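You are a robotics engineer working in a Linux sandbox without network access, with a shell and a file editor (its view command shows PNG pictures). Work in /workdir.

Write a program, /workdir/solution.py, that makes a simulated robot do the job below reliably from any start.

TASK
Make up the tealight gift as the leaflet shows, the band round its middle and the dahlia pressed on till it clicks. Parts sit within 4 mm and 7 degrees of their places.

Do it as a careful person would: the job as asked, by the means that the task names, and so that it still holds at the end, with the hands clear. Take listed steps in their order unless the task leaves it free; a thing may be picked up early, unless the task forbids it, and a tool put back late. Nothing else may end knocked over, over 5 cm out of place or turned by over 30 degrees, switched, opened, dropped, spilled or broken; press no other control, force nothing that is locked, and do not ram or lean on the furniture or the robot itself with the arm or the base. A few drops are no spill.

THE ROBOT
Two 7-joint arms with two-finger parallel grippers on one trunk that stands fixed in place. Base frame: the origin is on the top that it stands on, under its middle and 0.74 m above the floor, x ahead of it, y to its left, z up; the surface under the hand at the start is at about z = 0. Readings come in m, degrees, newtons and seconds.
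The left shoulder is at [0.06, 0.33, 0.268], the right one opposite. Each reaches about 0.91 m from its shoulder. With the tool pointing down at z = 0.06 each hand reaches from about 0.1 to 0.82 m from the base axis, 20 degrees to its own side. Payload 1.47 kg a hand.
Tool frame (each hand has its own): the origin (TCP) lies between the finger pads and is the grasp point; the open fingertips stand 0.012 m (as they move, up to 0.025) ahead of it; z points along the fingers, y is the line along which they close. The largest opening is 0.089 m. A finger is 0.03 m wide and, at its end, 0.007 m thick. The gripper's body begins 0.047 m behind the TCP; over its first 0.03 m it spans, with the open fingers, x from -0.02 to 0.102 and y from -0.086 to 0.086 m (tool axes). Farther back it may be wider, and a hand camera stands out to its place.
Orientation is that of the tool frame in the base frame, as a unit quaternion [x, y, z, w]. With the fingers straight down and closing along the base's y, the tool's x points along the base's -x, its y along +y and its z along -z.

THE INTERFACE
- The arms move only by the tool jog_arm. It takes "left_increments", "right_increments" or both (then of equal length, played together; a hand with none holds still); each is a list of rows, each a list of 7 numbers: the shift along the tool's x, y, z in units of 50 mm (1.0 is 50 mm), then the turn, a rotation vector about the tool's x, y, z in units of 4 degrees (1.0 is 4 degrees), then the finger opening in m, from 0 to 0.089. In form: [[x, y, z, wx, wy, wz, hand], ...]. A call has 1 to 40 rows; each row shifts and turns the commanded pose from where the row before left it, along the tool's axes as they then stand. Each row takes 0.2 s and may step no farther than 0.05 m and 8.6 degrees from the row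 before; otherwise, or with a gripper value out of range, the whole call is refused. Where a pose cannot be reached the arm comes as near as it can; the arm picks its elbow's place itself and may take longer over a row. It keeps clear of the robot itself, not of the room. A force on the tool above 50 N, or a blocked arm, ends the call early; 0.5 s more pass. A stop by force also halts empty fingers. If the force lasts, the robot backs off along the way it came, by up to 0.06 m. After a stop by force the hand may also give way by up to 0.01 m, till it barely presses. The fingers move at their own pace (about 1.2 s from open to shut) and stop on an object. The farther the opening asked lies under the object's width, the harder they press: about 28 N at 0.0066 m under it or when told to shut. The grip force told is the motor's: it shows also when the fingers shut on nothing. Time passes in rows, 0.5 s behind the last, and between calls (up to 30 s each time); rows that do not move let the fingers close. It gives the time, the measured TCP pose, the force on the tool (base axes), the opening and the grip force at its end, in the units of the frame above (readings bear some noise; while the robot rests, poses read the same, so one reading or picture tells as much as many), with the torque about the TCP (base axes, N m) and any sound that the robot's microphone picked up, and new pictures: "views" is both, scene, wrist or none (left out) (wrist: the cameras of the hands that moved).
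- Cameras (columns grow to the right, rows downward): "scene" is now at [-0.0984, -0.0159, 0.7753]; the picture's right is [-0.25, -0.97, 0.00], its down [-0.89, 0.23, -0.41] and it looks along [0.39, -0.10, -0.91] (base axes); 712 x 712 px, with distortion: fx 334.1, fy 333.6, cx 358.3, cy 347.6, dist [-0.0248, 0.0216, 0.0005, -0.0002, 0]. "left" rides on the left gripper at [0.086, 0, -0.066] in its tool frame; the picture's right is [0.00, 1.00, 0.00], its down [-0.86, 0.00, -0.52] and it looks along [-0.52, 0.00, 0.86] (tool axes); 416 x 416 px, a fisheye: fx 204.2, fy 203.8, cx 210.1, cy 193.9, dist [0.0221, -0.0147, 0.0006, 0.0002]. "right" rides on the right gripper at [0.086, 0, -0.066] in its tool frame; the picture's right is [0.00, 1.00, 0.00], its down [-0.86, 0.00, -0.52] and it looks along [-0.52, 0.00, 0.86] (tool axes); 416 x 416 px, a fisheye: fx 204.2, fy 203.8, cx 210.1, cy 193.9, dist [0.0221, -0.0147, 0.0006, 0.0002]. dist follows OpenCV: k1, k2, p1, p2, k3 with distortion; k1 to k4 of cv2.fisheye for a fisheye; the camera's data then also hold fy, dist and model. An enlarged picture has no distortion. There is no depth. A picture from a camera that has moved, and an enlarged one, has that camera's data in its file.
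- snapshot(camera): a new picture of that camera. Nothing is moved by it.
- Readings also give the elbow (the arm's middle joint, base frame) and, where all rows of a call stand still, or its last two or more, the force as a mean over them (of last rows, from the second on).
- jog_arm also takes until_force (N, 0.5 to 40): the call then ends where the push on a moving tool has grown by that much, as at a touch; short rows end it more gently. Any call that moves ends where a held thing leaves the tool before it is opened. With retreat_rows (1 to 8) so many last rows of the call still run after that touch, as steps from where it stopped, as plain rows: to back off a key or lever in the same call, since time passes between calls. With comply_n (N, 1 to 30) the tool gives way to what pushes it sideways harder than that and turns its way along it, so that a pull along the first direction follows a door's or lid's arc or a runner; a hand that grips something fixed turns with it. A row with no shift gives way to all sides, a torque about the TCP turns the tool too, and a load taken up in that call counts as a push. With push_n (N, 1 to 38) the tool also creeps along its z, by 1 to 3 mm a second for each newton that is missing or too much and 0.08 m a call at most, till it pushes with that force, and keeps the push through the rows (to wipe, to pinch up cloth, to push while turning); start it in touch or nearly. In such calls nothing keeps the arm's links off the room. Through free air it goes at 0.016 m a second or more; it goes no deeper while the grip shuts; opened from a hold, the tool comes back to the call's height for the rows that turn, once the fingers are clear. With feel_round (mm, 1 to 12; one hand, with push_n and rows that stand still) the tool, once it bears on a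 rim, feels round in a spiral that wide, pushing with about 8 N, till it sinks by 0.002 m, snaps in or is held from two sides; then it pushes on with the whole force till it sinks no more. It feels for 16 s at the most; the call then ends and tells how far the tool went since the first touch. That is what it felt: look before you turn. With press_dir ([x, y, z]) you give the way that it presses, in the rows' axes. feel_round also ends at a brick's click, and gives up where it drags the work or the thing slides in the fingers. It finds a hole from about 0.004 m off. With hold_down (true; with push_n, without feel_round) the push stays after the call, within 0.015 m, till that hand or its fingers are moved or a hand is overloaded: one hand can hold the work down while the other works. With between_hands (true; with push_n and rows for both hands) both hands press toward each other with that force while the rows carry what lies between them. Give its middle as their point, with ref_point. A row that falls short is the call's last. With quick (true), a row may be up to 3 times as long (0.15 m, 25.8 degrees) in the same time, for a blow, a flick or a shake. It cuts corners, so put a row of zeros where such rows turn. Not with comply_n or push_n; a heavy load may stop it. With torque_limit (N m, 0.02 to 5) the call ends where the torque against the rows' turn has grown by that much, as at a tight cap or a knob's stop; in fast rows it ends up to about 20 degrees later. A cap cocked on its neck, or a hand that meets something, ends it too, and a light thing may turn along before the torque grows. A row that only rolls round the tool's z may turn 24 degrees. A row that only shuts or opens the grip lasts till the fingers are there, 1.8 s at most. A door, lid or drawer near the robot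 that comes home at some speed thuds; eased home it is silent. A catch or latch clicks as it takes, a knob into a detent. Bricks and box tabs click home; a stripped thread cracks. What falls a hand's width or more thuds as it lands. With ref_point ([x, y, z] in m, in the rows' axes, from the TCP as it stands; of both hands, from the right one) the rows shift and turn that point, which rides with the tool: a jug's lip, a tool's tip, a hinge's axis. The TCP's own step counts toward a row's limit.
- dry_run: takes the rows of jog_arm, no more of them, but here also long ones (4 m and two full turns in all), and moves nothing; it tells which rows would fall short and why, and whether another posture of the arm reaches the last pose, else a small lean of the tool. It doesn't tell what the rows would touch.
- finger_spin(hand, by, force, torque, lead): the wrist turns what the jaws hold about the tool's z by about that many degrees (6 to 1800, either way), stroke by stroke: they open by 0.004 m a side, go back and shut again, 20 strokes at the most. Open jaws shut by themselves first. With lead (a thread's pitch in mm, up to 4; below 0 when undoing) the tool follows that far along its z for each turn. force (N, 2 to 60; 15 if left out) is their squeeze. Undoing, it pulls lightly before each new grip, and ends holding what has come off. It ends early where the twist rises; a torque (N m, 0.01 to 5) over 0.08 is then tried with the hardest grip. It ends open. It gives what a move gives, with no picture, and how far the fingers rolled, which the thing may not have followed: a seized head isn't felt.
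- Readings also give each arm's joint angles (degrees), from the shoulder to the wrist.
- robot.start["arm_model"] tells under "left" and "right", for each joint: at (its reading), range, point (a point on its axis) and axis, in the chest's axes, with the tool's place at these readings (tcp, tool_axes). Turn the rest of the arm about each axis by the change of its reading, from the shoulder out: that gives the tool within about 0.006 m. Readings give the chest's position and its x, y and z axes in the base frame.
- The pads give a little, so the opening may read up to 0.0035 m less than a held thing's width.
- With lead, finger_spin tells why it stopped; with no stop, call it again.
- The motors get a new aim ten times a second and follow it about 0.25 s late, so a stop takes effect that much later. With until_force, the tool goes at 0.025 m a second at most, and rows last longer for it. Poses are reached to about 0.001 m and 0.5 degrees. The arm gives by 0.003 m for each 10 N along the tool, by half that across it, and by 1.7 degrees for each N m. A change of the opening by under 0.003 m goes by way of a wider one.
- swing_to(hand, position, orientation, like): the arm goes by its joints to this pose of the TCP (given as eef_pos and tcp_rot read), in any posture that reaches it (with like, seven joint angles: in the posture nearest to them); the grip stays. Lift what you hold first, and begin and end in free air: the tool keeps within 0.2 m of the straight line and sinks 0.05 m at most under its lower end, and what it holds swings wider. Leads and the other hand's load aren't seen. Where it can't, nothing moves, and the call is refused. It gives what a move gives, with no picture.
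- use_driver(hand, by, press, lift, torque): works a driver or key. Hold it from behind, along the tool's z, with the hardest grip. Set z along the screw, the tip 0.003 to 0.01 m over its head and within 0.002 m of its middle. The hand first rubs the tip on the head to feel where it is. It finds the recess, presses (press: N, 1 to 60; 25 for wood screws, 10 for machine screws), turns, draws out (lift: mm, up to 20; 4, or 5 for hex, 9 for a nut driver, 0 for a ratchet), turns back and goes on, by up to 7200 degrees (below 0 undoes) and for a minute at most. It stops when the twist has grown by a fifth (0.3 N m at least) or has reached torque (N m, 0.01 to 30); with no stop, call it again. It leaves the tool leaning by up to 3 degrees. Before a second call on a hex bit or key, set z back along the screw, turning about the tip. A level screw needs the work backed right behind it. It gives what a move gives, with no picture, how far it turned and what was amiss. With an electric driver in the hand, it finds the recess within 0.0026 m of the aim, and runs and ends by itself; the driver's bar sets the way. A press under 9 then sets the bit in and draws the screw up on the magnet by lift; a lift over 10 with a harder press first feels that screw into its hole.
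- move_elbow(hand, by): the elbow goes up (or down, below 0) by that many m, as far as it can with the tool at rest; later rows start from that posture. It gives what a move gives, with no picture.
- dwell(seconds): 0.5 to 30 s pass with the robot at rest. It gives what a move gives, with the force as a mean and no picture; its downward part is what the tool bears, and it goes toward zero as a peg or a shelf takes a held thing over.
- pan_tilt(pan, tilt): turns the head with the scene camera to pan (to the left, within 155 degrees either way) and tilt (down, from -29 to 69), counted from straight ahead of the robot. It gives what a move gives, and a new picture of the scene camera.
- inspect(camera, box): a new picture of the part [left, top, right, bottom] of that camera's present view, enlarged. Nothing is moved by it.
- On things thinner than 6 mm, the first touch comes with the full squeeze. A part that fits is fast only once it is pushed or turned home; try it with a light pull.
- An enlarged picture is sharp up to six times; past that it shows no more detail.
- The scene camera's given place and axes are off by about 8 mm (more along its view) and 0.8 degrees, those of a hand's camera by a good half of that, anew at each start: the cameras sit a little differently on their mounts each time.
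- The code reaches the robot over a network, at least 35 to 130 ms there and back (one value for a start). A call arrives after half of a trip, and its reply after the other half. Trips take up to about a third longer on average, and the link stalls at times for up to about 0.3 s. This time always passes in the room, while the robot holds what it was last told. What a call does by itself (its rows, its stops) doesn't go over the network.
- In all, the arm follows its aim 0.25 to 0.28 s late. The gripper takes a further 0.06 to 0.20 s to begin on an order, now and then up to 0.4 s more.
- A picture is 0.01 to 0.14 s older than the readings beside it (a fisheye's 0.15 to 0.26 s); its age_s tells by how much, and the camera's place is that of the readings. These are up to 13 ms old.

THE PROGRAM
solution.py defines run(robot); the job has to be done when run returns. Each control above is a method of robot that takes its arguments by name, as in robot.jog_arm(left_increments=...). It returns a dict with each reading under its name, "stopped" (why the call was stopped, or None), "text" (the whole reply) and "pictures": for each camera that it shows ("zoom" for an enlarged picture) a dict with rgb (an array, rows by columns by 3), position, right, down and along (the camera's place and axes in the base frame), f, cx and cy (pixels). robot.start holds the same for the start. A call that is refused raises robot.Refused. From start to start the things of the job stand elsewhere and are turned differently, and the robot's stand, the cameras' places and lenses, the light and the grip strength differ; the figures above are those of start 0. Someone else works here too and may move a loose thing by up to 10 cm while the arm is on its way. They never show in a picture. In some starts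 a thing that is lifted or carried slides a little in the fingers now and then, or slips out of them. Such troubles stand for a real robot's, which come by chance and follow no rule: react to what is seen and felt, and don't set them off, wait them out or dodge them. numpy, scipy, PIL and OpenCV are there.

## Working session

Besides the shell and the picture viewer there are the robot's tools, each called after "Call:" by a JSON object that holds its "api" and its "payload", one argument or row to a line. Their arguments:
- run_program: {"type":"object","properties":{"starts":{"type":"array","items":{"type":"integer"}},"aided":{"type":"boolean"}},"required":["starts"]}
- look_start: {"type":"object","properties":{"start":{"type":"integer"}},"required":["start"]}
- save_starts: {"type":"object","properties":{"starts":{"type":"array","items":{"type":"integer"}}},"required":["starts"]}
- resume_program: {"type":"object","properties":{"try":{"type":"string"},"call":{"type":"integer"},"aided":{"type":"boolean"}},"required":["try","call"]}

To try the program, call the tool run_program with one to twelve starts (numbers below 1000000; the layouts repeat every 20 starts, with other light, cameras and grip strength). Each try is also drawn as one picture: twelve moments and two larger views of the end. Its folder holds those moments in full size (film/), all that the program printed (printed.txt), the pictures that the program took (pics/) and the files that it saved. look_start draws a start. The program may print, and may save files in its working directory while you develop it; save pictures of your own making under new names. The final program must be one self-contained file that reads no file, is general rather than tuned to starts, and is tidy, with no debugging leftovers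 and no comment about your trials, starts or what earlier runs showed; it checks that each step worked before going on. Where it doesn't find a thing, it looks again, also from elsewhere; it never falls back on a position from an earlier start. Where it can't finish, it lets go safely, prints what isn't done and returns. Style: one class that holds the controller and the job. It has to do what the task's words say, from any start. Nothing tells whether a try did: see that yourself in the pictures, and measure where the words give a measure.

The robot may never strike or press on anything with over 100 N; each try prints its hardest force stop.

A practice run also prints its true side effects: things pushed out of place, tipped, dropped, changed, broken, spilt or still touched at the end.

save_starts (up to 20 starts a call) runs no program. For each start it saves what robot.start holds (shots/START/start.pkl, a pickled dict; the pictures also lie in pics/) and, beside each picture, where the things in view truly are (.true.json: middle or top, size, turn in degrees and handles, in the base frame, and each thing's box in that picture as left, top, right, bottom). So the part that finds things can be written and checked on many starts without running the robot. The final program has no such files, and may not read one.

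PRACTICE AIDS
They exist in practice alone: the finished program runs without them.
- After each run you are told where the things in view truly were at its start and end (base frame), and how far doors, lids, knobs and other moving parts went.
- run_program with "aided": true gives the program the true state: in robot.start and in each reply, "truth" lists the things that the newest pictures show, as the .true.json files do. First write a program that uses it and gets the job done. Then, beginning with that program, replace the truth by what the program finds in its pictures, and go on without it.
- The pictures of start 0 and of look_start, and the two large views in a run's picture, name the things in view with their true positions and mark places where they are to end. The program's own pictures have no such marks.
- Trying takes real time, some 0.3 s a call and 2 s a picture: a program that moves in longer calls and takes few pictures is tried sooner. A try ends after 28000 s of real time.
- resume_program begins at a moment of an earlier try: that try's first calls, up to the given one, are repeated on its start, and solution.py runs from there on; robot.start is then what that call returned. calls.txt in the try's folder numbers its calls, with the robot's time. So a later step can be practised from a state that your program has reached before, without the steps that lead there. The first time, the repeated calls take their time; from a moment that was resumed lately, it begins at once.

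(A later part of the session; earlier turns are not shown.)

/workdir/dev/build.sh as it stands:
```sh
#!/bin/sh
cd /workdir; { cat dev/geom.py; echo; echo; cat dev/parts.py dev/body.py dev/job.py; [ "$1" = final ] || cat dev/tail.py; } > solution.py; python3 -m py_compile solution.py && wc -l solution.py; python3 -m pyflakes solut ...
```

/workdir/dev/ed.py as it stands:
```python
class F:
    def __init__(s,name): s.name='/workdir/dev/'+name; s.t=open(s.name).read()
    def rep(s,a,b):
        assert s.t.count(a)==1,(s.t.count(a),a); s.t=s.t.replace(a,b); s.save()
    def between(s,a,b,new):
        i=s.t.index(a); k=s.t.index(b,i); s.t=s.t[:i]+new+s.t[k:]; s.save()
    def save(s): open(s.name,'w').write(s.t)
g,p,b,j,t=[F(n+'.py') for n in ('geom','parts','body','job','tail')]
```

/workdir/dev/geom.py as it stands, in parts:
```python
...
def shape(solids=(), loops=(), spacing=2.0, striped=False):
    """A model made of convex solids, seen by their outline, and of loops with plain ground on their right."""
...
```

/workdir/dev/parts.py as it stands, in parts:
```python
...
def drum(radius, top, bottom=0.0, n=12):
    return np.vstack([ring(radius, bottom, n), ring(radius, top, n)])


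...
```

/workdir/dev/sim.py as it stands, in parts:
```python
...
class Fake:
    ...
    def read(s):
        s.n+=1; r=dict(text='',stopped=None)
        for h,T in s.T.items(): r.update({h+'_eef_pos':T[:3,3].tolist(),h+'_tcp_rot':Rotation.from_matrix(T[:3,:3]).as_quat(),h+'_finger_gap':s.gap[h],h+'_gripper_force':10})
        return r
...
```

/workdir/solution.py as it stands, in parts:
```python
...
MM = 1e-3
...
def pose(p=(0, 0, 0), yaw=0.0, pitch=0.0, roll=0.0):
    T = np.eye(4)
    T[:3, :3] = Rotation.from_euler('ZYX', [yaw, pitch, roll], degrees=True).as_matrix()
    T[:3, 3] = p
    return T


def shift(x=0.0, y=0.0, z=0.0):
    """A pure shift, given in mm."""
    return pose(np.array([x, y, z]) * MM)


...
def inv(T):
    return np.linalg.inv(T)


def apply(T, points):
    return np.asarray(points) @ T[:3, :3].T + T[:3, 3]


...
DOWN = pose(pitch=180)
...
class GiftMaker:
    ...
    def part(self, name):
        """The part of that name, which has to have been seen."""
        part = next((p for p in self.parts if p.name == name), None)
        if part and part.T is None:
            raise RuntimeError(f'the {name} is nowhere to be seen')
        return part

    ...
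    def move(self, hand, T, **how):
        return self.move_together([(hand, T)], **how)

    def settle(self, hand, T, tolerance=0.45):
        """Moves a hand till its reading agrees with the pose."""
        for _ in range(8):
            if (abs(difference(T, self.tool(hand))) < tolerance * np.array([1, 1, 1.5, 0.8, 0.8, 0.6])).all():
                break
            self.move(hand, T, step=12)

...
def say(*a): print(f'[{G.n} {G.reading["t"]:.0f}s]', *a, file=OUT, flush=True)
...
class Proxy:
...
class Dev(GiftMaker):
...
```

View /workdir/pics/m.png

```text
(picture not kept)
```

```bash
cd /workdir; cat > /tmp/e6.py <<'E'
exec(open('/workdir/dev/ed.py').read())
b.between("TRUNK = shape(","# The leaflet that leans",'''TRUNK = shape([drum(radius, top, low) + (x, y, 0) for x, y, radius, low, top in (
    (0, 0, 58, 0, 30), (0, 0, 42, 0, 700), (60, 330, 72, 0, 700), (60, -330, 72, 0, 700),
    (76, 256, 68, 210, 700), (76, -256, 68, 210, 700))], spacing=25)
''')
E
python3 /tmp/e6.py; timeout 100 python3 -u dev/sim.py 11 11 -v 2>/dev/null | grep -E "lid|^11" | head -20 | cut -c1-150
```

```text
STEP the lid
  plan lid [115.4  21.7   8. ] y101 t0 2 0.8s l c59 o68 lean20 off-51 j7 1 -> [328.    0.   12.5] y89 t0
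  plan lid [117.   20.    5.9] y101 t8 12 0.9s l c65 o68 lean20 off-51 j7 3 -> [172.1  28.1   8. ] y89 t0
STEP the lid
  plan lid [172.1  28.1   8. ] y89 t0 2 0.1s l c6 o68 lean0 off-0 j7 -21 -> [328.    0.   12.5] y89 t0
  plan lid [172.1  28.1   8. ] y89 t0 2 0.1s l c5 o68 lean0 off-0 j7 -21 -> [328.    0.   12.5] y89 t0
STEP the lid
  plan lid [328.   -0.   12.5] y89 t0 2 0.1s l c0 o68 lean0 off-0 j7 -40 -> [328.    0.   12.5] y89 t0
STEP the lid
11 8s calls 186 asides 2 maxcost 70 []
```

```bash
cd /workdir; (timeout 1500 python3 -u dev/sim.py 20 139 2 -q > /tmp/a.txt 2>&1 &) ; cat > dev/x_creep.py <<'E'
_order = Dev.order
def order(self, control, **k):
    try: return _order(self, control, **k)
    finally:
        if self.part('box') and control == 'jog_arm' and any(h.part and h.part.name == 'box' for h in self.hands) or getattr(self, 'was', 0):
            self.was = any(h.part and h.part.name == 'box' for h in self.hands)
            L = self.robot.r.snapshot(camera='scene').get('truth') or []
            L = L['things'] if isinstance(L, dict) else L
            tray = [t for t in L if 'tray' in t['name']] or [t for t in L if 'lid' in t['name']]
            if tray:
                T = pose(tray[0]['centre'], tray[0]['yaw'])
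                rel = lambda t: (apply(inv(T), t['centre']) * 1e3)
                say('TRUTH', tray[0]['name'][-4:], np.array(tray[0]['centre']) * 1e3, tray[0]['yaw'], tray[0]['tilt'], 'lights', np.sort([rel(t)[0] for t in L if 'light' in t['name']]), [(t['name'][-4:], rel(t), t['tilt']) for t in L if t['name'][-4:] in ('band', ' lid')])
Dev.order = order
E
dev/build.sh; cat dev/x_creep.py >> solution.py
```

```text
1551 solution.py
```

Call:
{"api": "run_program", "payload": {
  "starts": [20,33],
  "aided": true
}}

```text
start 20: the program ran to its end; ended at 510 s after 436 calls; force stops 0; side effects: none; picture: runs/027_start20/film.png
truly, at the start (base frame, m): slim card tray middle [0.215, -0.205, 0.018], turned -20.0 degrees; peach tealight middle [0.214, 0.212, 0.017], turned 100.0 degrees; ivory tealight middle [0.374, 0.253, 0.017], turned 179.0 degrees; ivory tealight middle [0.212, 0.042, 0.017], turned -32.0 degrees; peach tealight middle [0.456, 0.17, 0.017], turned 54.0 degrees; slim flowered lid middle [0.477, -0.251, 0.016], turned 97.0 degrees; ribbon band middle [0.342, -0.306, 0.023], turned 168.0 degrees; paper dahlia middle [0.282, -0.378, 0.016], turned 177.0 degrees; leaflet middle [0.634, -0.1, 0.133], turned -90.0 degrees; black project board middle [0.361, -0.1, 0.004], turned -90.0 degrees
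truly, at the end (base frame, m): slim card tray middle [0.327, 0.001, 0.02], turned -90.0 degrees; peach tealight middle [0.327, -0.06, 0.02], turned 99.0 degrees; ivory tealight middle [0.329, -0.02, 0.02], turned 178.0 degrees; ivory tealight middle [0.327, 0.02, 0.02], turned -32.0 degrees; peach tealight middle [0.326, 0.058, 0.02], turned 55.0 degrees; slim flowered lid middle [0.327, 0.001, 0.023], turned 90.0 degrees; ribbon band middle [0.327, -0.001, 0.023], turned 90.0 degrees; paper dahlia middle [0.327, -0.001, 0.042], turned -180.0 degrees
The gift is made up.

start 33: the program ran to its end; ended at 709 s after 572 calls; force stops 0; side effects: none; picture: runs/027_start33/film.png
truly, at the start (base frame, m): slim card tray middle [0.291, 0.148, 0.018], turned 143.0 degrees; peach tealight middle [0.357, -0.143, 0.017], turned -2.0 degrees; ivory tealight middle [0.357, 0.296, 0.017], turned 107.0 degrees; ivory tealight middle [0.436, -0.056, 0.017], turned 81.0 degrees; peach tealight middle [0.462, 0.197, 0.017], turned -68.0 degrees; slim flowered lid middle [0.197, -0.142, 0.016], turned 92.0 degrees; ribbon band middle [0.423, -0.304, 0.023], turned -145.0 degrees; paper dahlia middle [0.392, -0.213, 0.016], turned -105.0 degrees; black project board middle [0.359, -0.027, 0.004], turned -90.0 degrees; leaflet middle [0.634, -0.05, 0.133], turned -90.0 degrees
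truly, at the end (base frame, m): slim card tray middle [0.327, -0.001, 0.02], turned 90.0 degrees; peach tealight middle [0.327, -0.057, 0.02], turned -1.0 degrees; ivory tealight middle [0.327, -0.019, 0.02], turned 45.0 degrees; ivory tealight middle [0.329, 0.021, 0.02], turned 81.0 degrees; peach tealight middle [0.328, 0.06, 0.02], turned -67.0 degrees; slim flowered lid middle [0.327, -0.001, 0.023], turned 90.0 degrees; ribbon band middle [0.328, 0.0, 0.023], turned -90.0 degrees; paper dahlia middle [0.328, 0.0, 0.042], turned -120.0 degrees
Trouble with the ivory tealights: the ivory slipped out of the fingers.
Trouble with the band: the band sticks on the box.
The gift is made up.
```

```bash
cd /workdir; for s in 20 33; do d=runs/027_start$s; python3 - $d <<'E'
import sys,re
d=sys.argv[1]
tr={}
for l in open(d+'/trace.txt'):
    w=l.split(); tr.setdefault(int(w[0]),[]).append(re.sub(r'\s+',' ',l[l.index(' ',8)+1:]).split(' g ')[0]+(' STOP' if 'STOP' in l else ''))
last=None
for l in open(d+'/log.txt'):
    if 'TRUTH' in l or 'TROUBLE' in l:
        n=int(l[1:].split()[0]); key=l.split('lights')[-1].split('[(')[0]
        t=re.sub(r'\s+',' ',l.split(']',1)[1].replace('array','').replace('TRUTH',''))[:110]
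        if key!=last or len(tr.get(n,[]))>1 or 'STOP' in str(tr.get(n)): print(n,t,'||',' & '.join(x[:70] for x in tr.get(n,[])))
        last=key
E
echo; done
```

```text
291  tray [326. 240. 18.] -90.0 0 lights [-60. -21. 20. 61.] [(' lid', ([0., 0., 3.]), 0), ('band', ([-114., 3., - || r 21 [326.2 167.5 41.5] [ 90.1 -15.8 0.2] F [0.2, -1.7, 1.3]
318  tray [329. 244. 20.] -91.0 1 lights [-60. -21. 20. 61.] [(' lid', ([0., 0., 5.]), 0), ('band', ([-69. , -0.2, || l 3 [330.2 316.3 40.8] [-90.8 -16. 0.4] F [-1.9, 0.2, -1.2] & r 3 [327.7 170.6 44.7] [ 89.5 -16.1 0.2] F [1.4, 0.9, 0.6]
319  tray [329. -1. 21.] -90.0 2 lights [-60. -21. 20. 61.] [(' lid', ([1., 0., 5.]), 0), ('band', ([-69., -1., 5. || l 25 [327.9 71.4 41.6] [-90. -16.2 0.3] F [1.8, -0.3, -2.0] & r 25 [329.5 -74.1 45.5] [ 90.3 -15.8 0.3] F [-1.9, 1.2, 1.7]
320  tray [327. 0. 22.] -90.0 1 lights [-58. -20. 20. 61.] [(' lid', ([-1., 0., 3.]), 1), ('band', ([-1., 0., 4.]) || l 18 [327.2 3.9 41.4] [-90. -16.1 0.2] F [0.2, 0.5, -2.7] & r 18 [327.3 -72.1 44.7] [ 90. -15.7 0.2] F [-0.7, -1.4, 1.5]
323  tray [327. 0. 22.] -90.0 1 lights [-58. -19. 21. 61.] [(' lid', ([0., 0., 3.]), 1), ('band', ([0., 0., 4.]),  || l 1 [326.7 3.4 41.6] [-89.9 -16.1 0.1] F [-0.2, 1.1, -2.3]
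324  tray [327. 0. 22.] -90.0 1 lights [-58. -20. 20. 61.] [(' lid', ([-1., 1., 3.]), 1), ('band', ([1., 1., 3.]), || l 1 [327.6 2. 41.2] [-90. -16.1 0.2] F [-0.5, 0.6, -1.5]
332  tray [327. 1. 20.] -90.0 0 lights [-58. -20. 20. 61.] [(' lid', ([-1., 0., 4.]), 1), ('band', ([1., 1., 3.]), || l 1 [327.6 3.3 39.4] [-90. -16.2 0.3] F [0.4, -0.1, 0.1] & r 1 [327.7 -71.1 43.2] [ 90. -15.6 0.3] F [0.8, -0.3, 0.1]

178  TROUBLE in order the ivory slipped out of the fingers  || l 3 [356.5 295.8 70.2] [90. 0.4 -0.2] F [-0.5, -0.5, -1.0] STOP
341  tray [ 329. -370. 18.] 90.0 0 lights [-60. -21. 20. 60.] [(' lid', ([ 0., -1., 4.]), 0), ('band', ([-112., -1 || l 31 [ 329.6 -297.8 41.6] [-89.5 -16. 0.2] F [-0.2, -0.4, 1.1]
344  tray [ 328. -372. 18.] 90.0 0 lights [-59. -20. 20. 61.] [(' lid', ([0., 0., 4.]), 0), ('band', ([-110., -2., || l 1 [ 327.8 -299. 41.2] [-89.8 -16.3 0.1] F [0.4, -0.3, 0.7]
345  tray [ 328. -372. 18.] 90.0 0 lights [-60. -20. 20. 61.] [(' lid', ([0., 0., 4.]), 0), ('band', ([-110., -2., || l 1 [ 328.2 -299.2 40.6] [-90. -16.3 0.1] F [-1.4, 0.8, 1.4]
346  tray [ 328. -371. 18.] 90.0 0 lights [-60. -21. 20. 60.] [(' lid', ([ 0., -1., 4.]), 0), ('band', ([-111., -2 || l 1 [ 328.8 -298. 40.8] [-89.8 -16.2 0.1] F [-0.9, 1.1, 1.2]
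348  tray [ 328. -372. 18.] 90.0 0 lights [-59. -20. 20. 61.] [(' lid', ([ 1., -1., 4.]), 0), ('band', ([-110., -2 || r 0 [ 329.5 -486.3 159.5] [ 90.2 -15.9 0.3] F [-0.2, -0.4, 0.1]
360  tray [ 328. -371. 18.] 90.0 0 lights [-60. -21. 20. 60.] [(' lid', ([0., 0., 4.]), 0), ('band', ([-69., 1., 3 || r 8 [ 327.5 -443.1 37.7] [ 89.8 -16. 0.3] F [0.4, -0.1, -1.1]
361  tray [ 329. -372. 20.] 90.0 1 lights [-60. -21. 20. 61.] [(' lid', ([0., 0., 5.]), 1), ('band', ([-68., -0.,  || l 3 [ 329.2 -299. 43.9] [-89.9 -16.5 0.1] F [-0.3, -0.2, 1.0] & r 3 [ 328.8 -443.4 41.6] [ 89.8 -15.9 0.4] F [0.6, -1.2, -1.2]
362  tray [328. 0. 20.] 90.0 1 lights [-60. -21. 20. 61.] [(' lid', ([0., 0., 6.]), 1), ('band', ([-68., -1., 4.]) || l 38 [327.4 73.2 45.7] [-89.5 -16.4 -0.1] F [0.5, -0.6, -0.6] & r 38 [329.3 -71.4 40.6] [ 90. -15.9 -0.3] F [-0.7, 1.1, -0.3]
363  tray [328. 0. 20.] 90.0 0 lights [-59. -20. 20. 60.] [(' lid', ([0., 0., 4.]), 1), ('band', ([-24., 0., 3.]), || l 17 [328.1 72.9 45. ] [-89.7 -16.4 -0.3] F [0.2, -1.6, -0.5] STOP & r 17 [328. -26.3 39.5] [ 90.4 -15.9 -0.1] F [1.0, 1.3, 0.1] STOP
363  TROUBLE in centre_band the band sticks on the box  || l 17 [328.1 72.9 45. ] [-89.7 -16.4 -0.3] F [0.2, -1.6, -0.5] STOP & r 17 [328. -26.3 39.5] [ 90.4 -15.9 -0.1] F [1.0, 1.3, 0.1] STOP
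364  tray [328. 0. 19.] 90.0 1 lights [-59. -20. 20. 60.] [(' lid', ([0., 0., 4.]), 1), ('band', ([-24., 0., 4.]), || l 1 [328. 73.3 44.9] [-89.8 -16.4 0.1] F [0.6, 0.1, -0.6]
396  tray [328. 0. 19.] 90.0 1 lights [-59. -21. 20. 60.] [(' lid', ([0., 0., 4.]), 1), ('band', ([-24., 0., 4.]), || r 3 [328.8 -28.6 99.2] [ 90.9 -16. 0.1] F [0.1, -0.2, -0.1]
403  tray [329. -1. 19.] 91.0 1 lights [-58. -20. 21. 61.] [(' lid', ([1., 1., 4.]), 1), ('band', ([-24. , 0.4, 4. || r 1 [329.2 -30.2 39.8] [ 90. -15.9 -0.3] F [0.5, 0.5, 0.0]
404  tray [328. 0. 21.] 91.0 2 lights [-59. -21. 20. 60.] [(' lid', ([-0., 0., 5.]), 1), ('band', ([-25. , -0.6, 4 || l 2 [327.5 74.7 49.2] [-89.5 -16. -0.2] F [0.3, -0.6, 0.2] & r 2 [328.9 -30.6 41.7] [ 90.4 -15.8 -0.2] F [-0.6, 0.7, -0.3]
405  tray [327. 1. 22.] 91.0 1 lights [-59. -20. 21. 61.] [(' lid', ([-0., -1., 4.]), 1), ('band', ([-24. , -0.6,  || l 1 [327.1 76.2 49.6] [-89.7 -16.3 0.3] F [0.2, 0.0, 0.1] & r 1 [327.9 -28.3 42.6] [ 90.6 -15.8 -0.2] F [-0.3, -0.4, -0.2]
406  tray [327. 1. 21.] 91.0 1 lights [-57. -19. 21. 61.] [(' lid', ([-1., 0., 4.]), 1), ('band', ([-0., -1., 4.]) || l 7 [326.3 75.1 48.2] [-89.6 -16.1 0.4] F [0.0, 1.2, 0.8] & r 7 [327.7 -4.5 41.3] [ 90. -15.7 0.2] F [-0.4, -0.8, -0.7]
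409  tray [327. 1. 21.] 91.0 1 lights [-57. -18. 22. 61.] [(' lid', ([-1., 0., 4.]), 1), ('band', ([ 2., -1., 3.]) || r 1 [327.6 -2.3 41.1] [ 90. -15.8 0.3] F [-1.3, -1.2, -1.4]
410  tray [327. 1. 21.] 91.0 1 lights [-57. -19. 21. 61.] [(' lid', ([-1., 0., 4.]), 1), ('band', ([ 2., -1., 3.]) || 
412  tray [327. 1. 20.] 90.0 1 lights [-57. -19. 21. 61.] [(' lid', ([-1., 0., 4.]), 1), ('band', ([ 2., -1., 3.]) || l 1 [326.1 75.1 47.4] [-89.7 -16.2 0.4] F [0.8, 0.1, 0.6] & r 1 [327.6 -2.4 40.1] [ 89.9 -15.8 0.3] F [-1.6, 0.2, -0.4]
413  tray [327. 0. 20.] 90.0 1 lights [-56. -18. 22. 62.] [(' lid', ([0., 0., 3.]), 1), ('band', ([ 3., -1., 3.]), || l 1 [326.1 75.2 47.3] [-89.7 -16.2 0.4] F [0.7, 0.6, -1.0]
454  tray [328. 1. 21.] 91.0 0 lights [-56. -18. 22. 61.] [(' lid', ([-1., 0., 4.]), 0), ('band', ([ 3. , -0.1, 3. || l 2 [327.3 73.2 44.2] [-89.6 -15.8 -0.1] F [0.5, 0.4, 0.3] & r 2 [328.5 0.5 40.4] [ 90.8 -15.8 0.2] F [-0.6, 0.0, -0.9]
455  tray [328. 0. 21.] 90.0 0 lights [-56. -18. 22. 61.] [(' lid', ([-1., 0., 4.]), 0), ('band', ([4., 0., 4.]),  || l 1 [327.2 72.3 44.3] [-89.7 -15.8 -0.1] F [0.6, 0.6, 0.6] & r 1 [328.4 0.7 41.4] [ 90.2 -15.8 0.1] F [-0.3, 0.3, -0.6]
456  tray [327. -1. 21.] 90.0 1 lights [-57. -19. 21. 61.] [(' lid', ([0., 0., 5.]), 0), ('band', ([ 1., -1., 4.]) || l 2 [327.3 71.9 45.1] [-90.1 -15.8 0. ] F [-0.6, 0.4, 0.0] & r 2 [328. -3.6 40.8] [ 90.2 -15.8 0.1] F [-1.1, 0.5, -1.7]
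459  tray [327. -1. 21.] 90.0 0 lights [-57. -19. 21. 60.] [(' lid', ([-1., 0., 4.]), 0), ('band', ([ 1., -1., 3.] || l 1 [327.3 70.9 44.2] [-90.2 -15.8 -0.1] F [-0.2, -0.5, -0.2] & r 1 [327.9 -3.7 40.4] [ 90.3 -15.9 0.2] F [0.2, -0.5, -0.8]
460  tray [327. -1. 21.] 90.0 0 lights [-57. -19. 21. 61.] [(' lid', ([-1., 0., 3.]), 0), ('band', ([ 1., -1., 3.] || l 1 [327.2 70.9 44.1] [-90.2 -15.8 -0.1] F [0.2, 0.6, 0.4]
```

```bash
cd /workdir; cat /tmp/a.txt | cut -c1-220; grep -n "" runs/027_start20/calls.txt | sed -n '1,3p;342,358p' | cut -c1-170; awk '$1>=314 && $1<=334' runs/027_start20/trace.txt | cut -c1-120
```

```text
37 16s calls 173 asides 16 maxcost 1235 ['Trouble with the band: the right hand has no clear way.', 'Not done: the band, and whatever follows it on the leaflet.']
57 22s calls 178 asides 16 maxcost 1251 ['Trouble with the band: the right hand has no clear way.', 'Not done: the band, and whatever follows it on the leaflet.']
97 18s calls 176 asides 16 maxcost 1235 ['Trouble with the band: the right hand has no clear way.', 'Not done: the band, and whatever follows it on the leaflet.']
123 5s calls 76 asides 15 maxcost 207 ["Trouble with the tray: the lid can't be moved from where it lies.", 'Not done: the tray, and whatever follows it on the leaflet.']
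137 9s calls 176 asides 16 maxcost 1235 ['Trouble with the band: the right hand has no clear way.', 'Not done: the band, and whatever follows it on the leaflet.']
1:1 3.5 s swing_to
2:2 6.7 s swing_to
3:3 7.9 s pan_tilt
342:342 403.6 s snapshot
343:343 404.8 s jog_arm
344:344 404.8 s snapshot
345:345 410.4 s jog_arm
346:346 410.5 s snapshot
347:347 414.7 s jog_arm
348:348 414.8 s snapshot
349:349 415.9 s dwell
350:350 415.9 s snapshot
351:351 416.0 s inspect
352:352 417.3 s jog_arm
353:353 417.4 s snapshot
354:354 418.2 s jog_arm
355:355 418.3 s snapshot
356:356 419.4 s dwell
357:357 419.4 s snapshot
358:358 419.5 s inspect
314 jog_arm l 1 [329.7 347.3  36.8] [-90.1 -16.1  -0.1] F [-1.2, -0.1, 0.0] g 54.7 16.4 [  4 -11 -16 166  26  30  55] 
315 jog_arm l 1 [329.7 347.3  36.7] [-90.6 -16.1  -0.1] F [-0.2, 0.8, 0.4] g 54.7 16.0 [  4 -10 -16 166  26  31  55] 
316 jog_arm l 9 [330.5 337.   37.3] [-90.6 -16.1  -0.1] F [-0.4, -0.8, -0.4] g 54.7 16.0 [  5 -11 -15 166  27  30  56] 
317 jog_arm l 8 [330.1 315.5  36.2] [-90.6 -16.1  -0.1] F [0.7, 0.0, 1.1] g 54.7 16.2 [  8 -11 -13 167  29  29  59] 
318 jog_arm l 3 [330.2 316.3  40.8] [-90.8 -16.    0.4] F [-1.9, 0.2, -1.2] g 54.7 16.3 [  7 -13 -12 167  28  30  60] 
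318 jog_arm r 3 [327.7 170.6  44.7] [ 89.5 -16.1   0.2] F [1.4, 0.9, 0.6] g 49.7 16.8 [ 75  28 -14 117  34  25 124] 
319 jog_arm l 25 [327.9  71.4  41.6] [-90.  -16.2   0.3] F [1.8, -0.3, -2.0] g 54.7 16.0 [ 32   1  13 155  43  16  93] 
319 jog_arm r 25 [329.5 -74.1  45.5] [ 90.3 -15.8   0.3] F [-1.9, 1.2, 1.7] g 49.7 16.0 [ 60   0 -17 155  41  18  94] 
320 jog_arm l 18 [327.2   3.9  41.4] [-90.  -16.1   0.2] F [0.2, 0.5, -2.7] g 54.5 16.5 [ 37   8  14 148  34  14 108] 
320 jog_arm r 18 [327.3 -72.1  44.7] [ 90.  -15.7   0.2] F [-0.7, -1.4, 1.5] g 49.7 16.4 [ 60   0 -16 155  41  18  95] 
323 jog_arm l 1 [326.7   3.4  41.6] [-89.9 -16.1   0.1] F [-0.2, 1.1, -2.3] g 54.5 16.4 [ 37   8  14 148  34  14 108] 
324 jog_arm l 1 [327.6   2.   41.2] [-90.  -16.1   0.2] F [-0.5, 0.6, -1.5] g 54.5 16.1 [ 37   8  14 147  34  14 108] 
327 jog_arm l 1 [327.7   2.1  41.1] [-90.  -16.2   0.3] F [-0.8, 0.7, -1.6] g 54.5 16.3 [ 37   8  14 147  34  14 108] 
328 jog_arm l 1 [327.7   2.1  41.1] [-90.  -16.2   0.3] F [0.3, 0.5, -2.3] g 54.5 16.2 [ 37   8  14 147  34  14 108] 
329 jog_arm l 1 [327.6   3.   40.6] [-90.  -16.2   0.3] F [0.2, -0.2, -1.3] g 54.5 15.4 [ 37   8  14 147  35  14 108] 
332 jog_arm l 1 [327.6   3.3  39.4] [-90.  -16.2   0.3] F [0.4, -0.1, 0.1] g 54.5 15.8 [ 37   9  14 147  35  14 107] 
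332 jog_arm r 1 [327.7 -71.1  43.2] [ 90.  -15.6   0.3] F [0.8, -0.3, 0.1] g 49.7 16.4 [ 60   1 -16 155  42  18  95] 
333 jog_arm r 1 [327.5 -71.   43.3] [ 90.  -15.6   0.8] F [-0.1, 0.6, 0.8] g 60.4 0.0 [ 60   1 -16 155  41  18  95] 
334 jog_arm r 5 [328.4 -70.4 101.5] [ 89.8 -15.6   0.8] F [0.2, -0.1, 0.5] g 60.4 0.0 [ 55 -11 -15 155  21  28 112] 
```

```bash
cd /workdir; cat > dev/x_slide.py <<'E'
VARIANT = dict(dz=1.3, step=4, touch=8)
def truth():
    L = G.robot.r.snapshot(camera='scene')['truth']; L = L['things'] if isinstance(L, dict) else L
    tray = [t for t in L if 'tray' in t['name']]; T = pose(tray[0]['centre'], tray[0]['yaw']); rel = lambda t: (apply(inv(T), t['centre']) * 1e3)
    print(np.array(tray[0]['centre']) * 1e3, tray[0]['tilt'], 'lights', np.sort([rel(t)[0] for t in L if 'light' in t['name']]), [(rel(t).round().tolist(), t['tilt']) for t in L if t['name'][-4:] in ('band', ' lid')], G.reading['left_ft_force'], [G.reading[h + '_eef_pos'][2] for h in ('left', 'right')], bool(G.reading['stopped']))
def run(robot):
    global G
    G = Dev(Proxy(robot)); l, r = G.hands; l.opening, r.opening = 49.6, 44
    a = pose((0.3277, 0.0725, 0.0413), -90) @ DOWN @ pose(pitch=-16)
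    b = pose((0.3277, -0.072, 0.0445 + VARIANT['dz'] * MM), 90) @ DOWN @ pose(pitch=-16)
    G.settle(r, b); G.settle(l, a); truth()
    for k in range(3):
        for T in (shift(y=-69) @ a, a):
            G.move(l, T, step=VARIANT['step'], touch=VARIANT['touch']); truth()
E
dev/build.sh; cat dev/x_slide.py >> solution.py
```

```text
1551 solution.py
```

Call:
{"api": "resume_program", "payload": {
  "try": "027_start20",
  "call": 345,
  "aided": true
}}

```text
start 20: the program ran to its end; ended at 425 s after 27 calls; force stops 0; side effects: slim lid is still touched; slim band is still touched; picture: runs/028_start20/film.png
truly, at the start (base frame, m): slim card tray middle [0.215, -0.205, 0.018], turned -20.0 degrees; peach tealight middle [0.214, 0.212, 0.017], turned 100.0 degrees; ivory tealight middle [0.374, 0.253, 0.017], turned 179.0 degrees; ivory tealight middle [0.212, 0.042, 0.017], turned -32.0 degrees; peach tealight middle [0.456, 0.17, 0.017], turned 54.0 degrees; slim flowered lid middle [0.477, -0.251, 0.016], turned 97.0 degrees; ribbon band middle [0.342, -0.306, 0.023], turned 168.0 degrees; paper dahlia middle [0.282, -0.378, 0.016], turned 177.0 degrees; leaflet middle [0.634, -0.1, 0.133], turned -90.0 degrees; black project board middle [0.361, -0.1, 0.004], turned -90.0 degrees
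truly, at the end (base frame, m): slim card tray middle [0.327, -0.013, 0.018], turned -90.0 degrees; peach tealight middle [0.327, -0.072, 0.019], turned 100.0 degrees; ivory tealight middle [0.329, -0.03, 0.019], turned 178.0 degrees; ivory tealight middle [0.327, 0.009, 0.019], turned -33.0 degrees; peach tealight middle [0.328, 0.047, 0.019], turned 54.0 degrees; slim flowered lid middle [0.328, -0.012, 0.023], turned 90.0 degrees; ribbon band middle [0.329, 0.08, 0.031], turned 90.0 degrees; paper dahlia middle [0.282, -0.378, 0.016], turned 177.0 degrees; black project board middle [0.361, -0.1, 0.004], turned -90.0 degrees; leaflet middle [0.634, -0.1, 0.133], turned -90.0 degrees
[327.  -7.  18.] 0 lights [-60. -22.  18.  60.] [([-1.0, 0.0, 5.0], 1), ([-83.0, 1.0, 10.0], 33)] [0.3, 15.5, 1.0] [0.0409, 0.0444] False
[327.  -9.  18.] 0 lights [-60. -22.  18.  60.] [([-1.0, 0.0, 5.0], 1), ([-84.0, 0.0, 11.0], 32)] [0.4, 1.4, 0.1] [0.0413, 0.0441] True
[328.  -8.  18.] 0 lights [-60. -23.  17.  59.] [([-1.0, 0.0, 5.0], 1), ([-86.0, 1.0, 12.0], 32)] [-1.8, -1.0, -0.1] [0.043, 0.0446] False
[328. -11.  18.] 0 lights [-60. -22.  18.  60.] [([-1.0, -0.0, 5.0], 1), ([-86.0, 0.0, 11.0], 32)] [-1.1, 1.0, -0.6] [0.0419, 0.0439] True
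[328. -11.  18.] 0 lights [-60. -22.  18.  60.] [([-1.0, 0.0, 5.0], 1), ([-91.0, 0.0, 11.0], 32)] [0.2, 0.5, -0.7] [0.0421, 0.0438] False
[327. -13.  18.] 0 lights [-60. -22.  18.  60.] [([-1.0, 0.0, 5.0], 1), ([-85.0, -1.0, 11.0], 33)] [-0.3, 1.1, -1.3] [0.0406, 0.0438] True
[327. -13.  18.] 0 lights [-60. -22.  17.  59.] [([-1.0, 1.0, 5.0], 1), ([-93.0, 2.0, 13.0], 33)] [-0.9, 0.3, 0.2] [0.0433, 0.0437] False
```

```bash
cd /workdir; ls; ls dev; wc -l dev/geom.py dev/parts.py dev/body.py dev/job.py dev/tail.py; cat dev/build.sh
```

```text
__pycache__
dev
pics
runs
shots
solution.py
start0
base.py
base2.py
body.py
build.sh
ed.py
exp.py
fx14.pkl
geom.py
job.py
lib.py
mont.py
parts.py
res.py
run1.py
run2.py
run3.py
run4.py
run5.py
run6.py
run7.py
run8.py
run9.py
sim.py
t_band.py
t_band2.py
t_box.py
t_cal2.py
t_cal3.py
t_cal4.py
t_col.py
t_dah.py
t_dah2.py
t_dim.py
t_dry.py
t_dry2.py
t_dry3.py
t_dry4.py
t_end.py
t_face.py
t_grid.py
t_in.py
t_lay.py
t_lays.py
t_loc.py
t_log.py
t_meas.py
t_show.py
t_sur.py
t_tray.py
tail.py
vis0.py
vis1.py
x_creep.py
x_dry.py
x_grip.py
x_slide.py
  342 dev/geom.py
  210 dev/parts.py
  109 dev/body.py
  809 dev/job.py
   79 dev/tail.py
 1549 total
#!/bin/sh
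cd /workdir; { cat dev/geom.py; echo; echo; cat dev/parts.py dev/body.py dev/job.py; [ "$1" = final ] || cat dev/tail.py; } > solution.py; python3 -m py_compile solution.py && wc -l solution.py; python3 -m pyflakes solution.py 2>/dev/null | head
```

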